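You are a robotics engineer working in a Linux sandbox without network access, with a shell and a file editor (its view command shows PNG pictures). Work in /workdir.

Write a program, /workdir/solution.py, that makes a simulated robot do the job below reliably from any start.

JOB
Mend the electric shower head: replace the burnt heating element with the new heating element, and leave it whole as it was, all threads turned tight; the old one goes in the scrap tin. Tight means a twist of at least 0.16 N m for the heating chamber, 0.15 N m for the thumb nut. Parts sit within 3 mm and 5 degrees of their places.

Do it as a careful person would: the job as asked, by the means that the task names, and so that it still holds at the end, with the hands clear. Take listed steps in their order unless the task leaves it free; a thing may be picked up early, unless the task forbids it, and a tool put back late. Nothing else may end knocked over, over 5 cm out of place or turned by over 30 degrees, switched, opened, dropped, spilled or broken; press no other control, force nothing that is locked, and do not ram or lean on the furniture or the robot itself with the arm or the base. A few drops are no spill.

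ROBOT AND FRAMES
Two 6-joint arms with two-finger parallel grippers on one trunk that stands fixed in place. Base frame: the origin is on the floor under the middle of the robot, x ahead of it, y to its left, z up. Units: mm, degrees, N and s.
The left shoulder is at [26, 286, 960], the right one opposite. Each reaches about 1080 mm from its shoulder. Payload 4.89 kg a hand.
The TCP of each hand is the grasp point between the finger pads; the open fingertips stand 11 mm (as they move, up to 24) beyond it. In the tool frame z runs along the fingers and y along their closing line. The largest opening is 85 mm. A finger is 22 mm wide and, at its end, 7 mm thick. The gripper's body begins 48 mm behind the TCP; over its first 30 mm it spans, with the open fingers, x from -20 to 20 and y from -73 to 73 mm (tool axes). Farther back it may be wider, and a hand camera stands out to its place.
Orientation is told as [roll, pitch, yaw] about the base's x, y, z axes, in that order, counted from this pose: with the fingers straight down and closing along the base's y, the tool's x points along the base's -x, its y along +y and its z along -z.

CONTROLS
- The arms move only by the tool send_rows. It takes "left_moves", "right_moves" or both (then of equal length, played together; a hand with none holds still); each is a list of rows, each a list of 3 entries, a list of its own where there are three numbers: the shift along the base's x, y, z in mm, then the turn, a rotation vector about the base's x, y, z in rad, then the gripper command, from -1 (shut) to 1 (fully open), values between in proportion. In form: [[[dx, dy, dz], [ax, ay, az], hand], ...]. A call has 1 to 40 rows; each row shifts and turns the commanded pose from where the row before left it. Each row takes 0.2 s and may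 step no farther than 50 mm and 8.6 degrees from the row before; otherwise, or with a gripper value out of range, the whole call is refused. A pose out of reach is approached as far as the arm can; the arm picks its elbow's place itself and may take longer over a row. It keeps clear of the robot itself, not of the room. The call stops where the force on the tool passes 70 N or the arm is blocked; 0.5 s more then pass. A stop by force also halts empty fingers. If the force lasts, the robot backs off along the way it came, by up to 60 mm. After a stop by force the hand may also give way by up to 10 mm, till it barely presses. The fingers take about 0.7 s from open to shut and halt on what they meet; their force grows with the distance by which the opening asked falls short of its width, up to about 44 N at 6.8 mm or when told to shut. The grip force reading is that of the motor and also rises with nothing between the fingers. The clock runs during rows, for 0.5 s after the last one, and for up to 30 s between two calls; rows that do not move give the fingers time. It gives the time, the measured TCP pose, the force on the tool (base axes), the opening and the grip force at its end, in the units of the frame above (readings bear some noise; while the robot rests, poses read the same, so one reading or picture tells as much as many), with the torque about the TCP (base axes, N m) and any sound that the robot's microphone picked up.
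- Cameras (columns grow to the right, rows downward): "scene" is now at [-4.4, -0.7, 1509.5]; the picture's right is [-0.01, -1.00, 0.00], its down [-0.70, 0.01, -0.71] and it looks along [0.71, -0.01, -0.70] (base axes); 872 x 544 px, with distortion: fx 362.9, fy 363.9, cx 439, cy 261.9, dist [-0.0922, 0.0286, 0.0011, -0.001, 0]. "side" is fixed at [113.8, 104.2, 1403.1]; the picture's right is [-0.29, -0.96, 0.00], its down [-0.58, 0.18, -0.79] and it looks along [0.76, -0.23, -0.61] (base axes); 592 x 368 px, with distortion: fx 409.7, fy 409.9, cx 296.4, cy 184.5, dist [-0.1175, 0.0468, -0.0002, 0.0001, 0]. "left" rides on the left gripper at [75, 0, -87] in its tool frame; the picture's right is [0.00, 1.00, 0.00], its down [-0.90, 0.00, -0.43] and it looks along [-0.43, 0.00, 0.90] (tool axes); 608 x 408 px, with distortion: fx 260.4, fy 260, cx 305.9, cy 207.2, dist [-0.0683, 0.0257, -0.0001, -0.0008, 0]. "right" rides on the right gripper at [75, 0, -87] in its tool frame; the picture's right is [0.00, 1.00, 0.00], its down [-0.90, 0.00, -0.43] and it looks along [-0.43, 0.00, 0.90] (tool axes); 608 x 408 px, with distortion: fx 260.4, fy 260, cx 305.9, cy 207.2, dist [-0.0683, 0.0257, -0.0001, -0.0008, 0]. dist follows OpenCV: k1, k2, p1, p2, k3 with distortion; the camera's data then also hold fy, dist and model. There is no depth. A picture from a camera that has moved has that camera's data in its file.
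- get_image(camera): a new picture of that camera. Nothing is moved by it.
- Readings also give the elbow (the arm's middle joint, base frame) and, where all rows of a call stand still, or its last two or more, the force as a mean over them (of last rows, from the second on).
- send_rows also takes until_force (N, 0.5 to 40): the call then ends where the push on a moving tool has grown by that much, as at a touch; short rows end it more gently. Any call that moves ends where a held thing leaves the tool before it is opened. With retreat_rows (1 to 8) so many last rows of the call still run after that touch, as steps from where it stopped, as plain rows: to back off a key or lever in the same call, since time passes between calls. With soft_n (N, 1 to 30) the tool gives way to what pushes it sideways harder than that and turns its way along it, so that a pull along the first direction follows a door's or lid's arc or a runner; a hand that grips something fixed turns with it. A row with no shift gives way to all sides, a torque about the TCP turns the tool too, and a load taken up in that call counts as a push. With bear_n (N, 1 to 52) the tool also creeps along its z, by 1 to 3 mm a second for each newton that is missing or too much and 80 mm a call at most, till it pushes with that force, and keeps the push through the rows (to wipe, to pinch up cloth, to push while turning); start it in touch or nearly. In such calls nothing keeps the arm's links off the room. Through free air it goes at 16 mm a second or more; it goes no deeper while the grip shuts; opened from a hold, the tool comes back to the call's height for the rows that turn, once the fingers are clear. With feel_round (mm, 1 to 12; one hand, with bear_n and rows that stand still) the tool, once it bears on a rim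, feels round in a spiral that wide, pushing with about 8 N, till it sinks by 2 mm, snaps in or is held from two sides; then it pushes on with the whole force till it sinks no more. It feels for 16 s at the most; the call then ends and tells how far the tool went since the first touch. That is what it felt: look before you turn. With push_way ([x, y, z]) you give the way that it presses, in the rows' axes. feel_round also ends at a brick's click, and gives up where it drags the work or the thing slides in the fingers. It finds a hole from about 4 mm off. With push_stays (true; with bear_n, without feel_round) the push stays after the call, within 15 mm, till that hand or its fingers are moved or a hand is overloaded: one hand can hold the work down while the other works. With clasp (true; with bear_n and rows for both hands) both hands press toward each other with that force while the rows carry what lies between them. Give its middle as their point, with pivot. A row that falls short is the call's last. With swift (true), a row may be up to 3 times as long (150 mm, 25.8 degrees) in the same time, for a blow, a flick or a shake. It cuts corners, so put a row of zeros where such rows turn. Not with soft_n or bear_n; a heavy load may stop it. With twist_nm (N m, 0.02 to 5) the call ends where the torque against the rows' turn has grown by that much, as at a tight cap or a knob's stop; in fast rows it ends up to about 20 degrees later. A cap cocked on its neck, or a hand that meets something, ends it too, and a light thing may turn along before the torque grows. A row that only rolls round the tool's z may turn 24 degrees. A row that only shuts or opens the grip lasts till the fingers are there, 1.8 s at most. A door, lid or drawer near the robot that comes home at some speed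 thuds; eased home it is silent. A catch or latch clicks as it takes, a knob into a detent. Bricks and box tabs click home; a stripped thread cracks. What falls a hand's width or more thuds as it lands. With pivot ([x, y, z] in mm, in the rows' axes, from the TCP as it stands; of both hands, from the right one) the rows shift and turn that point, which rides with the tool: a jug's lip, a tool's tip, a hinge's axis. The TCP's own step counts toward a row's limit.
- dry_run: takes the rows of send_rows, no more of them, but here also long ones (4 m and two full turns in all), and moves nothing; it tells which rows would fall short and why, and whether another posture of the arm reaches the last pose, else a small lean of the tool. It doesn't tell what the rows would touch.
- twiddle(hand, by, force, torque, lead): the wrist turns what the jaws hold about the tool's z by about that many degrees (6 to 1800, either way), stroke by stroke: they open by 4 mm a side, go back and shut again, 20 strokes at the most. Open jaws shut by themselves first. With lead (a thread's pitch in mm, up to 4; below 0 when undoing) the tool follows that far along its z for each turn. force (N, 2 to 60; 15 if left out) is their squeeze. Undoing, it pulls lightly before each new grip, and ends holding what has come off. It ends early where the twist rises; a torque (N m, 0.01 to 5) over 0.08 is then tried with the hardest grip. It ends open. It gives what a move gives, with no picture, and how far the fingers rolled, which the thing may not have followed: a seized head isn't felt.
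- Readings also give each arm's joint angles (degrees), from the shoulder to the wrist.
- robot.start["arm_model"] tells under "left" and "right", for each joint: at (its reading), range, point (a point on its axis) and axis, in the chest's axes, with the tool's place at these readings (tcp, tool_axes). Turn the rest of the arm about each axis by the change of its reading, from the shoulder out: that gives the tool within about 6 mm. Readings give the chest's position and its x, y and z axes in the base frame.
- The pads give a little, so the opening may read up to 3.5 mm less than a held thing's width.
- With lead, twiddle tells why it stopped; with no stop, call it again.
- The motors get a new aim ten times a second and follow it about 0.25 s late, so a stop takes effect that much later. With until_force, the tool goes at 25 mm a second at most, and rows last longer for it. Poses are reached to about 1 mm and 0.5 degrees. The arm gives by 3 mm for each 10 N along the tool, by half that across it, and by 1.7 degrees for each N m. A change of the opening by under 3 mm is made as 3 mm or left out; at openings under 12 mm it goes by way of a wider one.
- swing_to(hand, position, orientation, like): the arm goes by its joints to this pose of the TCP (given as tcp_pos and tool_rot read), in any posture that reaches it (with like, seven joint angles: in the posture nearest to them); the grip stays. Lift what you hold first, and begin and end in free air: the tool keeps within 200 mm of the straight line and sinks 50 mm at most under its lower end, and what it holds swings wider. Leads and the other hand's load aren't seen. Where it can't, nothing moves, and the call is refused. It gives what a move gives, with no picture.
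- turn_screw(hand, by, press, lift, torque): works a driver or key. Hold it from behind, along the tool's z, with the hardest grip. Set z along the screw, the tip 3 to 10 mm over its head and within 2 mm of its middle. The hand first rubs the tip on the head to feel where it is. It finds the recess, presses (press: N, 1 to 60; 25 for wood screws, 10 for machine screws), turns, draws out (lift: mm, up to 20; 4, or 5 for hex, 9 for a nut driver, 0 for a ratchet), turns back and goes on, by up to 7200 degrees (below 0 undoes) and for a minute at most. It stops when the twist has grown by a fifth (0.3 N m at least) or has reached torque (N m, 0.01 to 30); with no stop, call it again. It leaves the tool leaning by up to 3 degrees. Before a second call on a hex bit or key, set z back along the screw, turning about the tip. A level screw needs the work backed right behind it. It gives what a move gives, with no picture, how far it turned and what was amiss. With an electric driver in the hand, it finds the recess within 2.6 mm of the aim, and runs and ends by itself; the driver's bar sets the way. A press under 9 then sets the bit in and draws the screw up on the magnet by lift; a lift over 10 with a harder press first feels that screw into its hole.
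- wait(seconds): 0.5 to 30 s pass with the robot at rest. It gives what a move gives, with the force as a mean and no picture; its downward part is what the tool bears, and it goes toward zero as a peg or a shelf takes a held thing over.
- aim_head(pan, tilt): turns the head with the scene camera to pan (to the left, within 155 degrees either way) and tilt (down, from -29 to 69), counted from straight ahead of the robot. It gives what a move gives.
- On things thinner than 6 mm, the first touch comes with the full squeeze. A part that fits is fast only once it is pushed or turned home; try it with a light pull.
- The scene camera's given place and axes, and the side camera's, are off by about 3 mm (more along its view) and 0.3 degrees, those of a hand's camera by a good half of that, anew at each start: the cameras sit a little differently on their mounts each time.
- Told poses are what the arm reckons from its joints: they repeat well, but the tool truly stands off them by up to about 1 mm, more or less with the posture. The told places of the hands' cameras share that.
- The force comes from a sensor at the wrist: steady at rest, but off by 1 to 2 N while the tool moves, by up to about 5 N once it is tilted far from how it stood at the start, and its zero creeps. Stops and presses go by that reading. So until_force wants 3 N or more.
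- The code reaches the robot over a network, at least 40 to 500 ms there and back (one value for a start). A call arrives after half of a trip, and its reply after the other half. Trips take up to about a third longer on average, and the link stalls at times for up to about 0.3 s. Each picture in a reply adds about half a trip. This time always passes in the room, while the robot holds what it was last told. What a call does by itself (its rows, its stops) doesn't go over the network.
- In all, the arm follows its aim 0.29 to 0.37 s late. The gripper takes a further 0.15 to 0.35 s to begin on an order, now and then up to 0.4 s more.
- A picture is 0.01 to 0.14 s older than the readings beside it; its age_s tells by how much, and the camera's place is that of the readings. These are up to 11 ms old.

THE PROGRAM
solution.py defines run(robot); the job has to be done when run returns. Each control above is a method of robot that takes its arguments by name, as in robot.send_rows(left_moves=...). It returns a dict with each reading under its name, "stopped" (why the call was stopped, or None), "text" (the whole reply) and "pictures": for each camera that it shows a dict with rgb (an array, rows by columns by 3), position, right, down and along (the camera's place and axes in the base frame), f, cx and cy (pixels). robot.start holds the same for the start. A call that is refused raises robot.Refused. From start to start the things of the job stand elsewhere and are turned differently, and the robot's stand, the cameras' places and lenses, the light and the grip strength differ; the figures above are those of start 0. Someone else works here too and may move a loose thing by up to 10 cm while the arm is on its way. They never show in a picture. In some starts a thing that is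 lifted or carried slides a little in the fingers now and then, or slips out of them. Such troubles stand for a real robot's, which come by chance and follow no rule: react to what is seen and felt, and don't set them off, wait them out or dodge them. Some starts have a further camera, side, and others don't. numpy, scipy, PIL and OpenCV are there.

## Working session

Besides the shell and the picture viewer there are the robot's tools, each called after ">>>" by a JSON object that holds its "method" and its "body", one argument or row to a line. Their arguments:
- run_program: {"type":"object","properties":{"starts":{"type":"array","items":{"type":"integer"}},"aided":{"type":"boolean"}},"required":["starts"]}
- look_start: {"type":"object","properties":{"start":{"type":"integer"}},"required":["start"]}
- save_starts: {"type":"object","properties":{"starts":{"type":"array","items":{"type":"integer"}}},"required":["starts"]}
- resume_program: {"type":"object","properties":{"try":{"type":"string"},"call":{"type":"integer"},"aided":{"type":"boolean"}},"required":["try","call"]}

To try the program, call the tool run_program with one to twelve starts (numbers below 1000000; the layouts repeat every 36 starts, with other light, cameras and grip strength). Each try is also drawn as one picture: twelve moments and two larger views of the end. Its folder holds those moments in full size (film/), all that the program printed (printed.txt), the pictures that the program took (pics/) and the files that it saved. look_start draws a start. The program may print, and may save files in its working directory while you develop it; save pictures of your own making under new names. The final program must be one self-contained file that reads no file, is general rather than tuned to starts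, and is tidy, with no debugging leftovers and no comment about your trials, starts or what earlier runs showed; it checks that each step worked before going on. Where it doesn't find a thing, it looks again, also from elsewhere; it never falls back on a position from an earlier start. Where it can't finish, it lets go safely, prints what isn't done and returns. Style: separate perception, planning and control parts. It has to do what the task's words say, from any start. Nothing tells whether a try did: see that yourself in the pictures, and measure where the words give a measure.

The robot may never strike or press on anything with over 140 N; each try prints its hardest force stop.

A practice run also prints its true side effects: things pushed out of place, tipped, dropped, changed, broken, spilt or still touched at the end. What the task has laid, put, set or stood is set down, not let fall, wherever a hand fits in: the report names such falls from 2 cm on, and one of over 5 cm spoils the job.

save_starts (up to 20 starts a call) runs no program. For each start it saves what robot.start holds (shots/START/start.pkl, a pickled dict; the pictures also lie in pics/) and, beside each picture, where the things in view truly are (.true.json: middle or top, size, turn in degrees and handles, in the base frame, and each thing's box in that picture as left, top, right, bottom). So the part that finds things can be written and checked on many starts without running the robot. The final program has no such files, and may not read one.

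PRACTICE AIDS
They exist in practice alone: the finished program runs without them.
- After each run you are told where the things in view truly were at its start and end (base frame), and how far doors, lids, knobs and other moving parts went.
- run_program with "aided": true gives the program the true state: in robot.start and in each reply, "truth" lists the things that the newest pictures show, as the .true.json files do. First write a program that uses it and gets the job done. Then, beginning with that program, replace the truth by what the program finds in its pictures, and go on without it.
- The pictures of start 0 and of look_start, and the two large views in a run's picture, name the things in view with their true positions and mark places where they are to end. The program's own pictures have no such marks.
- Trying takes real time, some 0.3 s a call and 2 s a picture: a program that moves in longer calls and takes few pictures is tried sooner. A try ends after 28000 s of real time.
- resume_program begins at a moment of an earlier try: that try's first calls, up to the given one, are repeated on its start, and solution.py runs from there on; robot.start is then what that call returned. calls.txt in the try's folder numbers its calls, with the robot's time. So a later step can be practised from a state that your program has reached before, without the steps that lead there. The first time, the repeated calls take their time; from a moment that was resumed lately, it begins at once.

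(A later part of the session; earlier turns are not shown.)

View /workdir/v/m1.png

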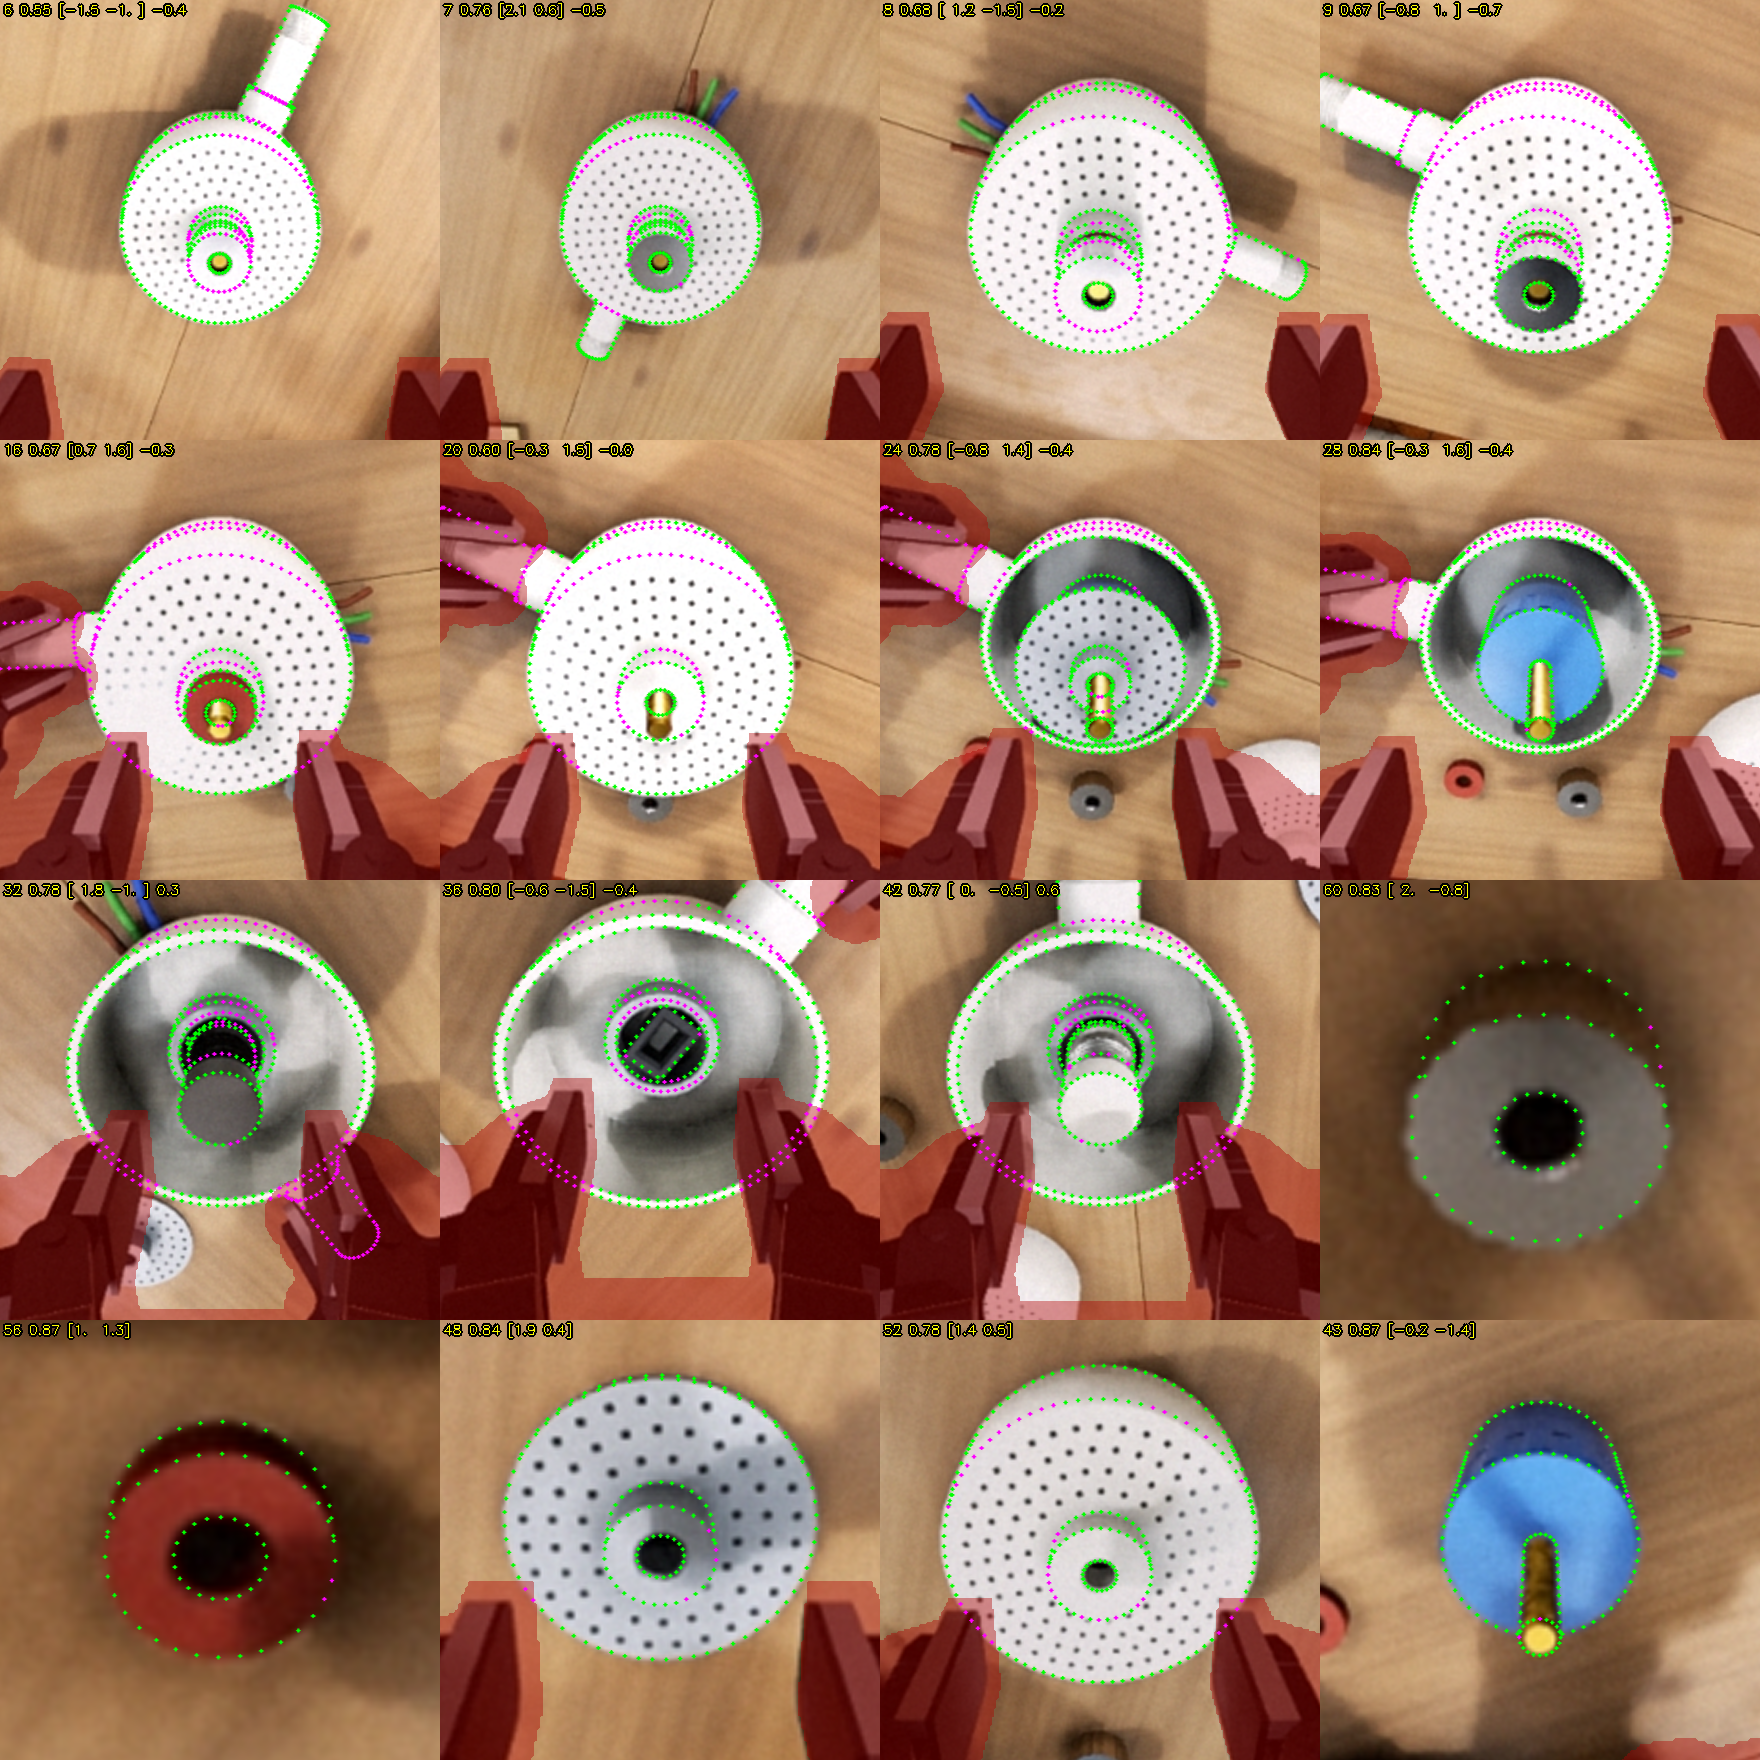

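```bash
cd /workdir && ls && wc -l src/*.py dev/*.py && cat src/10_base.py src/20_things.py
```

```text
__pycache__
cam.py
dev
ds.py
dset.py
lib.py
lib0.py
lib1.py
mk.sh
mont.py
pics
runs
shots
slides.py
solution.py
src
start0
t_col.py
t_hold.py
t_kin.py
t_or.py
t_over.py
t_plan.py
t_sv.py
v
  117 src/10_base.py
  140 src/20_things.py
  146 src/30_see.py
  102 src/33_shape.py
   56 src/35_find.py
   65 src/38_table.py
  101 src/40_kin.py
  134 src/45_plan.py
  150 src/50_control.py
  381 src/60_job.py
   26 dev/aided.py
   14 dev/catch.py
   20 dev/exp1.py
   52 dev/log.py
 1504 total
"""Mend the electric shower head: swap its burnt heating element for the new one.

The left hand holds the shower head by its inlet pipe. The right hand unscrews the thumb nut, lays
the loose parts out on the table, unscrews the heating chamber, swaps the elements and builds the
head up again. Units are mm, degrees, N and N m, in the robot's base frame.

Parts of this file: geometry, the things of the job, perception, planning, control, the job.
"""
from dataclasses import dataclass, field
from itertools import product

import cv2
import numpy as np
from scipy import ndimage
from scipy.optimize import least_squares
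from scipy.spatial.distance import cdist
from scipy.spatial.transform import Rotation

# ======================================================================================
# Geometry
# ======================================================================================

UP = np.array([0.0, 0.0, 1.0])
FINGERS_DOWN = np.diag([-1.0, 1.0, -1.0])
WRIST_RANGE = 166.0     # how far the last joint is turned either way


def turn(axis, degrees):
    """Rotation matrix about an axis."""
    axis = np.asarray(axis, float)
    return Rotation.from_rotvec(axis / np.linalg.norm(axis) * np.radians(degrees)).as_matrix()


def tool_axes(yaw, pitch=0.0, roll=0.0):
    """The tool's x, y and z axes (as columns) for an orientation as the robot tells it."""
    return Rotation.from_euler("xyz", [roll, pitch, yaw], degrees=True).as_matrix() @ FINGERS_DOWN


def heading(degrees):
    """Level unit vector (x, y)."""
    return np.array([np.cos(np.radians(degrees)), np.sin(np.radians(degrees))])


def bearing(vector):
    return float(np.degrees(np.arctan2(vector[1], vector[0])))


def wrap(degrees, period=360.0):
    return (degrees + period / 2) % period - period / 2


def at(xy, z):
    return np.array([xy[0], xy[1], z], float)


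def distance(a, b):
    """Distance as seen from above."""
    return float(np.hypot(a[0] - b[0], a[1] - b[1]))


def ring(radius, z, count=24):
    angles = np.linspace(0, 2 * np.pi, count, endpoint=False)
    return np.stack([radius * np.cos(angles), radius * np.sin(angles), np.full(count, float(z))], 1)


def grid(centre, half_x, half_y, step):
    x, y = np.meshgrid(np.arange(-half_x, half_x + 1e-6, step), np.arange(-half_y, half_y + 1e-6, step), indexing="ij")
    return np.stack([x + centre[0], y + centre[1]], -1)


def finger_reach(opening):
    """How far the fingertips stand beyond the TCP: they swing forward as they shut."""
    return float(np.sqrt(57.0 ** 2 - (opening / 2 - 5.4) ** 2) - 32.3)


@dataclass(frozen=True, eq=False)
class Pose:
    """Where the TCP is, and the tool's axes (as columns)."""
    position: np.ndarray
    axes: np.ndarray

    @classmethod
    def upright(cls, xy, z, yaw):
        return cls(at(xy, z), tool_axes(yaw))

    @property
    def yaw(self):
        return bearing(self.axes[:, 1]) - 90.0

    def point(self, local):
        return self.position + np.asarray(local, float) @ self.axes.T

    def local(self, point):
        return (point - self.position) @ self.axes

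    def shifted(self, shift):
        return Pose(self.position + shift, self.axes)

    def raised(self, height):
        return self.shifted(UP * height)

    def advanced(self, length):
        """Shifted along the fingers."""
        return self.shifted(self.axes[:, 2] * length)

    def turned(self, axis, degrees, pivot):
        rotation = turn(axis, degrees)
        return Pose(pivot + rotation @ (self.position - pivot), rotation @ self.axes)


class Failure(Exception):
    """The job cannot be finished."""


class Setback(Exception):
    """Something was not as expected, and the step has to be tried afresh."""


# ======================================================================================
# The things of the job
# ======================================================================================

TABLE_Z = 740.0
PIPE_HEIGHT, PIPE_RADIUS, PIPE_START, PIPE_END = 28.0, 10.5, 64.0, 106.0
PIPE_GRIP, PIPE_OPENING = 84.0, 40.0
BODY_RADIUS, BODY_HEIGHT = 50.0, 50.0
STUD_RADIUS, STUD_TOP = 4.0, 116.0
SOCKET_TOP = 22.0
BLOCK_SIDE, BLOCK_BASE, BLOCK_STEP, BLOCK_TOP, ELEMENT_IN_BLOCK = 70.0, 8.0, 42.0, 20.0, 9.0
TIN_LENGTH, TIN_WIDTH, TIN_RIM, TIN_FLOOR = 120.0, 90.0, 32.0, 3.5
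CLUTTER_HEIGHT = 90.0
LEAFLET_AREA, LEAFLET_HEIGHT, LEAFLET_SLOPE = 200.0 ** 2, 275.0, 2.0     # it leans away from its front edge


@dataclass(frozen=True)
class Part:
    """A round part of the shower head. Heights are counted from its own foot."""
    name: str
    steps: tuple            # its outline, as (radius, from height, to height) of stacked cylinders
    seat: float             # height of its foot over the table when it is fitted
    width: float            # diameter where the fingers take it
    tips: float             # height of the fingertips when they hold it
    squeeze: float = 0.0    # opening asked of the fingers while they hold it
    pitch: float = 0.0      # of its thread
    thread: float = 0.0     # how far it rises before it leaves its thread
    least_twist: float = 0.0
    twist: float = 0.0      # what it is tightened to

    @property
    def radius(self):
        return max(step[0] for step in self.steps)

    @property
    def height(self):
        return max(step[2] for step in self.steps)

    @property
    def hang(self):
        """How far its foot is beyond the TCP when it is held."""
        return self.tips + finger_reach(self.width)


NUT = Part("thumb nut", ((12.8, 0, 14),), seat=106, width=25.3, tips=2.0,
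           pitch=1.25, thread=8.0, least_twist=0.15, twist=0.24)
SEAL = Part("seal ring", ((11.4, 0, 8),), seat=98, width=22.9, tips=2.0, squeeze=18.0)
FACE = Part("spray face", ((50, 0, 18), (47.5, 18, 36), (14.3, 36, 48)), seat=50, width=28.7, tips=38.5)
SIEVE = Part("sieve disc", ((32, 0, 3), (10.8, 3, 14)), seat=70, width=21.5, tips=5.5)
CHAMBER = Part("heating chamber", ((24, 0, 58), (STUD_RADIUS, 58, 104)), seat=12, width=47.5, tips=44.0,
               pitch=3.0, thread=6.0, least_twist=0.16, twist=0.29)
OLD = Part("burnt heating element", ((7, 0, 9), (12.4, 9, 53)), seat=13, width=24.8, tips=38.0)
NEW = Part("new heating element", OLD.steps, seat=13, width=24.8, tips=38.0)
PARTS = (NUT, SEAL, FACE, SIEVE, CHAMBER, OLD, NEW)


@dataclass(eq=False)
class Spot:
    """Where a thing stands on the table, and how it is turned."""
    xy: np.ndarray
    yaw: float = 0.0

    @property
    def pose(self):
        return Pose(at(self.xy, TABLE_Z), turn(UP, self.yaw))

    def point(self, along, across, height):
        return self.pose.point((along, across, height))


@dataclass(eq=False)
class Grasp:
    """How a part sits in the fingers: its foot in the tool's frame, and its tilt about the closing line."""
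    part: Part
    foot: np.ndarray
    tilt: float = 0.0

    @classmethod
    def centred(cls, part):
        return cls(part, np.array([0.0, 0.0, part.hang]))

    @property
    def axis(self):
        """The way from its foot to its top, in the tool's frame."""
        return turn((0, 1, 0), self.tilt) @ (0, 0, -1)

    def pose_for(self, foot, axes):
        """The tool's pose that puts the foot there, with the part as a centred grasp with these axes has it."""
        axes = axes @ turn((0, 1, 0), -self.tilt)
        return Pose(foot - axes @ self.foot, axes)

    def upright(self, xy, z, yaw):
        return self.pose_for(at(xy, z), tool_axes(yaw))

    def balls(self):
        """Balls (x, y, z, radius in the tool's frame) that cover the part."""
        across, balls = turn((0, 1, 0), self.tilt), []
        for radius, low, high in self.part.steps:
            size = min(radius, 8.0)
            for height in np.linspace(low + size, max(high - size, low + size), 1 + int((high - low) / 16)):
                centres = ring(radius - size, -height, 1 + int(radius / 3)) @ across.T + self.foot
                balls += [(*centre, size + 1.0) for centre in centres]
        return np.array(balls)


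@dataclass(eq=False)
class Layout:
    """All that is known of the table and the things on it. The head's yaw is the way its pipe points."""
    table: object = None
    head: Spot = None
    block: Spot = None
    tin: Spot = None
    fitted: list = field(default_factory=lambda: [OLD, CHAMBER, SIEVE, FACE, SEAL, NUT])
    laid: dict = field(default_factory=dict)
    spare_in_block: bool = True

    def obstacles(self, but=()):
        """Upright cylinders (x, y, radius, top) that cover all things, but for those named."""
        def stack(xy, foot, part):
            return [(*xy, radius, TABLE_Z + foot + high) for radius, _, high in part.steps if part not in but]

        def post(spot, along, across, radius, height):
            return (*spot.point(along, across, 0)[:2], radius, TABLE_Z + height)

        posts = [post(self.head, 0, 0, BODY_RADIUS, BODY_HEIGHT), post(self.head, -60, 0, 16, 36)]
        if "pipe" not in but:
            posts += [post(self.head, along, 0, 14, PIPE_HEIGHT + 13) for along in (56, 70, 84, 98)]
        for part in self.fitted:
            posts += stack(self.head.xy, part.seat, part)
        for part, spot in self.laid.items():
            posts += stack(spot.xy, 0, part)
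        posts += [post(self.block, 0, 0, BLOCK_SIDE * 0.71, BLOCK_BASE), post(self.block, 0, 0, BLOCK_STEP * 0.71, BLOCK_TOP)]
        if self.spare_in_block:
            posts += stack(self.block.xy, ELEMENT_IN_BLOCK, NEW)
        for side in (-0.5, 0.5):
            for share in np.linspace(-0.5, 0.5, 15):
                posts += [post(self.tin, share * TIN_LENGTH, side * TIN_WIDTH, 3, TIN_RIM),
                          post(self.tin, side * TIN_LENGTH, share * TIN_WIDTH, 3, TIN_RIM)]
        return np.concatenate([posts, self.table.clutter])
```

```bash
cd /workdir && cat src/30_see.py src/33_shape.py src/35_find.py src/38_table.py
```

```text
# ======================================================================================
# Perception
# ======================================================================================

FAINT_EDGE = 0.014      # change of colour for each pixel that grain and noise stay under


def ramp(values, low, high):
    """0 at low and 1 at high, whichever of them is the larger."""
    return np.clip((values - low) / (high - low), 0.0, 1.0)


class View:
    """One picture with its camera, its colours and the pixels that the robot itself hides."""

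    def __init__(self, picture, arms, hand=None):
        """arms maps each hand to (pose, opening, ball centres, ball radii); hand is the one it rides on."""
        self.rgb = np.asarray(picture["rgb"], np.float32) / 255
        self.focal = np.array([picture["f"], picture.get("fy", picture["f"])])
        self.middle = np.array([picture["cx"], picture["cy"]])
        self.dist = np.array(picture.get("dist", np.zeros(5)), float)
        self.told_position = np.array(picture["position"], float)
        self.told_axes = np.array([picture["right"], picture["down"], picture["along"]], float).T
        self.position, self.axes = self.told_position, self.told_axes
        self.arms, self.hand = arms, hand
        self.tool = arms[hand][0] if hand else None
        self._maps = {}

    def correct(self, mount):
        """Apply the error of the camera's mount: a shift and a rotation vector in the tool's axes."""
        self.position = self.told_position + self.tool.axes @ mount[:3]
        self.axes = Rotation.from_rotvec(self.tool.axes @ mount[3:]).as_matrix() @ self.told_axes
        return self

    def project(self, points):
        """Pixels of points; those far outside the field of view come out far outside the picture."""
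        local = (np.asarray(points, float) - self.position) @ self.axes
        depth = np.maximum(local[..., 2], 1e-3)
        x, y = local[..., 0] / depth, local[..., 1] / depth
        r2 = np.minimum(x * x + y * y, 3.0)
        k1, k2, p1, p2, k3 = self.dist
        gain = 1 + r2 * (k1 + r2 * (k2 + r2 * k3))
        x, y = np.clip(x, -9, 9), np.clip(y, -9, 9)
        bent = np.stack([x * gain + 2 * p1 * x * y + p2 * (r2 + 2 * x * x),
                         y * gain + p1 * (r2 + 2 * y * y) + 2 * p2 * x * y], -1)
        return bent * self.focal + self.middle

    def rays(self, pixels):
        matrix = np.array([[self.focal[0], 0, self.middle[0]], [0, self.focal[1], self.middle[1]], [0, 0, 1]])
        flat = cv2.undistortPointsIter(np.asarray(pixels, float).reshape(-1, 1, 2), matrix, self.dist,
                                       None, None, (3, 30, 1e-7)).reshape(-1, 2)
        return np.column_stack([flat, np.ones(len(flat))]) @ self.axes.T

    def on_level(self, pixels, z):
        """Where the rays of these pixels meet the level z."""
        rays = self.rays(pixels)
        return self.position + rays * ((z - self.position[2]) / rays[:, 2:])

    @staticmethod
    def read(image, pixels):
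        """Values of an image between its pixels; zero outside it."""
        shape = pixels.shape[:-1]
        flat = pixels.reshape(-1, 2).astype(np.float32)
        flat = np.concatenate([flat, np.zeros((-len(flat) % 1024, 2), np.float32)]).reshape(-1, 1024, 2)
        values = cv2.remap(image, flat, None, cv2.INTER_LINEAR, borderMode=cv2.BORDER_CONSTANT)
        return values.reshape((-1,) + image.shape[2:])[:int(np.prod(shape))].reshape(shape + image.shape[2:])

    def map(self, name):
        """An image that tells for each pixel how far it is 'clear' of the robot or of some colour, or its 'slant'."""
        if name not in self._maps:
            self._maps.update({"clear": self._clear, "slant": self._slant}.get(name, self._colours)())
        return self._maps[name]

    def _slant(self):
        """The way in which the colour changes, as a vector of twice the angle that is short where it is faint."""
        smooth = cv2.GaussianBlur(np.sqrt(self.rgb + 0.02), (0, 0), 0.7)
        dx, dy = (cv2.Sobel(smooth, -1, *order, scale=1 / 8) for order in ((1, 0), (0, 1)))
        xx, yy, xy = (cv2.GaussianBlur((a * b).sum(2), (0, 0), 0.8) for a, b in ((dx, dx), (dy, dy), (dx, dy)))
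        return dict(slant=np.dstack([xx - yy, 2 * xy]) / (xx + yy + FAINT_EDGE ** 2)[..., None])

    def edges_near(self, pixels, normals, reach):
        """Along each normal, the offset of the sharpest change of colour within reach, and how plain it is."""
        offsets = np.arange(-reach - 1.0, reach + 1.01, 0.25)
        across = pixels[:, None] + normals[:, None] * offsets[:, None]
        along = normals[:, None, ::-1] * (1, -1)
        colours = np.mean([self.read(self.rgb, across + along * side) for side in (-1.0, 0.0, 1.0)], 0)
        change = np.linalg.norm(ndimage.gaussian_filter1d(colours, 2.2, axis=1, order=1, mode="nearest"), axis=2) * 4
        peaks = (change[:, 1:-1] > change[:, :-2]) & (change[:, 1:-1] >= change[:, 2:]) & (np.abs(offsets[1:-1]) <= reach)
        best = np.argmax(peaks * change[:, 1:-1] * np.exp(-(offsets[1:-1] / reach) ** 2), 1)
        rows = np.arange(len(best))
        before, top, after = (change[rows, best + step] for step in range(3))
        between = 0.125 * (after - before) / np.maximum(2 * top - before - after, 1e-9)
        plain = peaks[rows, best] * ramp(top, FAINT_EDGE, 4 * FAINT_EDGE) * (self.read(self.map("clear"), pixels) > 0.99)
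        return offsets[best + 1] + np.clip(between, -0.25, 0.25), plain

    def _colours(self):
        hue, sat, val = cv2.split(cv2.cvtColor(cv2.GaussianBlur(self.rgb, (0, 0), 0.7), cv2.COLOR_RGB2HSV))
        hue = wrap(hue - 90) + 90

        def hues(low, high, soft):
            return ramp(hue, low - soft, low) * ramp(hue, high + soft, high)

        maps = dict(
            wood=hues(24.5, 46, 3) * ramp(sat, 0.18, 0.27) * ramp(sat, 0.74, 0.64) * ramp(val, 0.15, 0.28),
            floor=hues(13, 22, 3) * ramp(sat, 0.55, 0.68),
            white=ramp(sat, 0.30, 0.16) * ramp(val, 0.35, 0.6),
            red=hues(-12, 10, 5) * ramp(sat, 0.30, 0.48) * ramp(val, 0.06, 0.14),
            blue=hues(195, 235, 10) * ramp(sat, 0.25, 0.42) * ramp(val, 0.08, 0.16),
            grey=ramp(sat, 0.30, 0.18), hue=hue, value=val)
        return {name: image.astype(np.float32) for name, image in maps.items()}

    def _clear(self):
        clear = np.ones(self.rgb.shape[:2], np.uint8)
        for hand, (pose, opening, centres, radii) in self.arms.items():
            if hand == self.hand:
                solids = [pose.point(corners) for corners in gripper_boxes(opening)]
            else:
                solids = [self._outline(centre, radius + 6) for centre, radius in zip(centres, radii)]
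            for points in solids:
                points = points[(points - self.position) @ self.axes[:, 2] > 5]
                if len(points) > 2:
                    cv2.fillConvexPoly(clear, cv2.convexHull(np.round(self.project(points)).astype(np.int32)), 0)
        return dict(clear=cv2.erode(clear, np.ones((3, 3)), borderValue=0).astype(np.float32))

    def _outline(self, centre, radius):
        sight = centre - self.position
        across = np.linalg.svd(sight[None])[2][1:]
        return centre + ring(radius * 1.08, 0, 12)[:, :2] @ across


def gripper_boxes(opening):
    """Corners (tool frame) of convex pieces that cover the gripper as its own camera sees it."""
    half, tip = opening / 2, finger_reach(opening)

    def prism(depth, outline):
        return np.array([(x, y, z) for x in (-depth, depth) for y, z in outline], float)

    pieces = [prism(22, [(y, z) for y in (-40, 40) for z in (-46, -70)])]
    for side in (1, -1):
        pad = prism(11.5, [(y, z) for y in (half - 0.5, half + 8) for z in (tip + 0.5, tip - 38)])
        heel = prism(14, [(half + 6, tip - 12), (half + 15, tip - 18), (half + 30, tip - 55), (half, tip - 38),
                          (half, tip - 55)])
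        links = prism(20, [(half - 1, tip - 40), (half + 30, tip - 38), (75, -60), (6, -60)])
        pieces += [piece * (1, side, 1) for piece in (pad, heel, links)]
    return pieces


@dataclass(frozen=True, eq=False)
class Turned:
    """A round piece. Its profile of (radius, height) goes up the outside and inward over the top."""
    profile: tuple
    place: Pose = Pose(np.zeros(3), np.eye(3))

    def lifted(self, height):
        return Turned(self.profile, self.place.raised(height))

    def strokes(self, eye):
        """Short pieces (n by 2 by 3) of the rims and outlines that show from there."""
        profile, eye = np.array(self.profile, float), self.place.local(eye)
        runs = np.diff(profile, axis=0)
        normals = runs[:, ::-1] * (1, -1) / np.linalg.norm(runs, axis=1, keepdims=True)
        toward, far, strokes = np.arctan2(eye[1], eye[0]), np.hypot(*eye[:2]), []

        def spot(radius, z, angle):
            return np.stack(np.broadcast_arrays(radius * np.cos(toward + angle), radius * np.sin(toward + angle), z), -1)

        for (radius, z), below, above in zip(profile[1:], normals, normals[1:]):
            angles = np.linspace(0, 2 * np.pi, int(14 + 1.6 * radius), endpoint=False)
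            lower, upper = (n[0] * (far * np.cos(angles) - radius) + n[1] * (eye[2] - z) > 0 for n in (below, above))
            convex = below[0] * above[1] > below[1] * above[0]
            shown = convex & ((lower != upper) | (lower & upper & (below @ above < 0.6)))
            strokes.append(spot(radius, z, angles[shown, None] + (-0.02, 0.02)))
        for start, run, normal in zip(profile, runs, normals):
            cosine = (start[0] - normal[1] * (eye[2] - start[1]) / max(normal[0], 1e-6)) / max(far, 1e-6)
            count = int(np.linalg.norm(run) / 4)
            if normal[0] > 0.3 and abs(cosine) < 1 and count:
                points = start + run * ((np.arange(count)[:, None, None] + [[0.45], [0.55]]) / count)
                strokes += [spot(points[..., 0], points[..., 1], side * np.arccos(cosine)) for side in (-1, 1)]
        return self.place.point(np.concatenate(strokes))

    def hides(self, points, eye):
        """Which of some points lie behind this piece."""
        points, eye = self.place.local(points), self.place.local(eye)
        hidden = np.zeros(len(points), bool)
        for start, end in zip(self.profile, self.profile[1:]):
            for radius, z in np.linspace(start, end, 2 + int((end[1] - start[1]) / 5)) if end[1] > start[1] else ():
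                share = (z - points[:, 2]) / (eye[2] - points[:, 2])
                crossing = points[:, :2] + share[:, None] * (eye[:2] - points[:, :2])
                hidden |= (share > 1e-3) & (share < 1) & (np.linalg.norm(crossing, axis=1) < radius - 0.4)
        return hidden


@dataclass(frozen=True, eq=False)
class Oblong:
    """A level rectangular edge, with its corners left out."""
    length: float
    width: float
    z: float
    corner: float = 1.5

    def strokes(self, eye):
        strokes = []
        for half, aside, order in ((self.length / 2, self.width / 2, [0, 1, 2]), (self.width / 2, self.length / 2, [1, 0, 2])):
            for along, side in product(np.linspace(self.corner - half, half - self.corner, int(3 + half / 3)), (-1, 1)):
                strokes.append(np.array([(along + step, side * aside, self.z) for step in (-0.2, 0.2)])[:, order])
        return np.array(strokes)

    def hides(self, points, eye):
        return np.zeros(len(points), bool)


@dataclass(frozen=True, eq=False)
class Shape:
    """How a thing looks: its pieces, the hindmost first, and its colours as (name, points, least and full share)."""
    pieces: tuple
    colours: tuple = ()

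    def strokes(self, view, pose):
        """Short pieces of the edges that a view shows of the thing in a pose, in the thing's own frame."""
        eye, strokes = pose.local(view.position), np.zeros((0, 2, 3))
        for piece in self.pieces:
            strokes = np.concatenate([strokes, piece.strokes(eye)])
            strokes = strokes[~piece.hides(strokes.mean(1), eye)]
        return strokes


def join(*groups):
    return np.concatenate(groups)


def drum(radius, low, high, hole=0.0):
    return Turned(((0, low), (radius, low), (radius, high), (hole, high)) + (((hole, high - 3),) if hole else ()))


PIPE = Turned(((13, 52), (13, 64), (10.5, 64), (10.5, 106), (0, 106)), Pose(UP * PIPE_HEIGHT, turn((0, 1, 0), 90)))
BODY = Turned(((0, 0), (41, 0), (47, 12), (49.5, 26), (50, 50), (46.8, 50), (46.8, 45)))
THREADED_RING = drum(20, 12, SOCKET_TOP, 16)
SOCKET = Oblong(24, 17, SOCKET_TOP)
STUD = drum(STUD_RADIUS, 58, 104)
ELEMENT = (drum(12.4, 9, 13), drum(12.4, 39, 53))
PIECES = {
    NUT: (drum(12.7, 0, 14, 4.3),),
    SEAL: (drum(11.4, 0, 8, 4.6),),
    FACE: (Turned(((0, 0), (50, 0), (48.8, 18), (46, 36), (0, 36))), drum(14.3, 36, 48, 4.7)),
    SIEVE: (drum(32, 0, 2.5), drum(10.8, 2.5, 14, 4.6)),
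    CHAMBER: (drum(24, 0, 58), STUD),
    OLD: ELEMENT, NEW: ELEMENT}


def head_shape(fitted):
    """The shower head with some of its parts on it."""
    def pieces(*parts):
        return tuple(piece.lifted(part.seat) for part in parts if part in fitted for piece in PIECES[part])

    stud = (Turned(((0, 0), (STUD_RADIUS, 0), (STUD_RADIUS, 1), (0, 1))),)
    if FACE in fitted:
        return Shape((PIPE, Turned(BODY.profile[:5] + PIECES[FACE][0].profile[2:0:-1][:0])) + pieces(FACE, SEAL, NUT))
    if CHAMBER in fitted:
        return Shape((PIPE, BODY) + pieces(CHAMBER, SIEVE))
    return Shape((PIPE, BODY, SOCKET, THREADED_RING) + pieces(OLD, NEW))


def normals_of(ends):
    """Unit normals of strokes that are given by the pixels of their ends."""
    normals = (ends[:, 1] - ends[:, 0])[:, ::-1] * (1, -1)
    return normals / np.maximum(np.linalg.norm(normals, axis=1, keepdims=True), 1e-9)


def edge_scores(views, shape, pose, shifts):
    """For each shift of a pose, the share of the shape's edges that the views bear out."""
    total, seen, count = np.zeros(len(shifts)), np.zeros(len(shifts)), 1
    for view in views:
        strokes = pose.point(shape.strokes(view, pose))
        x, y = normals_of(view.project(strokes)).T
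        pixels = view.project(strokes.mean(1) + shifts[:, None])
        clear = view.read(view.map("clear"), pixels)
        total += (clear * np.sum(view.read(view.map("slant"), pixels) * np.stack([x * x - y * y, 2 * x * y], 1), -1)).sum(1)
        seen += clear.sum(1)
        count = max(count, len(strokes))
    return total / np.maximum(seen, 0.35 * count)


def fit_edges(views, shape, place, guess, spread, reaches=(2.5, 1.5)):
    """The values, near a guess, for which the shape's edges lie best on those seen; place(values, view) is its pose."""
    values = guess = np.array(guess, float)
    for reach in reaches:
        seen = []
        for view in views:
            pose = place(values, view)
            strokes = shape.strokes(view, pose)
            ends = view.project(pose.point(strokes))
            normals = normals_of(ends)
            offsets, plain = view.edges_near(ends.mean(1), normals, reach)
            seen.append((view, strokes.mean(1), ends.mean(1) + normals * offsets[:, None], normals * plain[:, None]))

        def misfit(trial):
            misses = [np.sum((view.project(place(trial, view).point(points)) - pixels) * normals, 1)
                      for view, points, pixels, normals in seen]
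            misses = np.concatenate(misses) / 0.4
            return np.concatenate([misses / (1 + misses ** 2) ** 0.4, (trial - guess) / spread])

        values = least_squares(misfit, values, x_scale=spread, xtol=1e-6, ftol=1e-5).x
    return values


def depth_behind_front(cells):
    """How far each cell of a patch lies behind the longest of its sides that face the robot."""
    hull = cv2.approxPolyDP(cv2.convexHull(cells.astype(np.float32)), 20.0, True)[:, 0]
    sides = np.roll(hull, -1, 0) - hull
    inward = sides[:, ::-1] * (-1, 1) / np.linalg.norm(sides, axis=1, keepdims=True)
    front = np.argmax(np.linalg.norm(sides, axis=1) * (np.sum(inward * hull, 1) > 0))
    return np.maximum((cells - hull[front]) @ inward[front], 0)


class TableMap:
    """Where the table is bare, and where something tall stands on it."""
    STEP = 5.0
    CELLS = grid((725, -175), 525, 975, STEP)

    def __init__(self):
        self.wood = np.zeros(self.CELLS.shape[:2])
        self.floor = np.zeros(self.CELLS.shape[:2])
        self.top = self.room = None
        self.clutter = np.zeros((0, 4))

    def add(self, view):
        pixels = view.project(np.dstack([self.CELLS, np.full(self.wood.shape, TABLE_Z)]))
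        seen = view.read(view.map("clear"), pixels)
        self.wood += view.read(view.map("wood"), pixels) * seen
        self.floor += view.read(view.map("floor"), pixels) * seen

    def outline(self):
        """Find the table's top: the hull of the largest stretch of wood."""
        bare = ndimage.uniform_filter(((self.wood > 0.6) & (self.wood > self.floor)).astype(float), 3) > 0.5
        labels, count = ndimage.label(ndimage.binary_opening(bare, iterations=3))
        if not count:
            raise Failure("the table is not in sight")
        self.bare = labels == 1 + np.argmax(np.bincount(labels.ravel())[1:])
        top = np.zeros(self.bare.shape, np.uint8)
        cv2.fillConvexPoly(top, cv2.convexHull(np.argwhere(self.bare)[:, ::-1].astype(np.int32)), 1)
        self.top = top > 0

    def sort_out(self, known):
        """Note as clutter (x, y, radius, top) what covers the table, but for known (xy, radius) things."""
        covered = self.top & ~self.bare
        for xy, radius in known:
            covered &= np.linalg.norm(self.CELLS - xy, axis=2) > radius
        covered = ndimage.binary_opening(covered, iterations=2)
        self.room = ndimage.distance_transform_edt(self.top & ~covered) * self.STEP
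        labels, count = ndimage.label(covered)
        posts = [np.zeros((0, 4))]
        for label in range(1, count + 1):
            patch = labels == label
            cells = self.CELLS[::3, ::3][patch[::3, ::3]]
            heights = np.full(len(cells), CLUTTER_HEIGHT)
            if patch.sum() * self.STEP ** 2 > LEAFLET_AREA:
                heights = np.minimum(heights + LEAFLET_SLOPE * depth_behind_front(cells), LEAFLET_HEIGHT)
            posts.append(np.column_stack([cells, np.full(len(cells), 12.0), TABLE_Z + heights]))
        self.clutter = np.concatenate(posts)

    def room_at(self, places):
        """Distance from each place to the table's edge or to clutter."""
        index = (np.reshape(places, (-1, 2)) - self.CELLS[0, 0]) / self.STEP
        return ndimage.map_coordinates(self.room, index.T, order=1)

    def places(self, step=1):
        return self.CELLS[::step, ::step][self.top[::step, ::step]]
```

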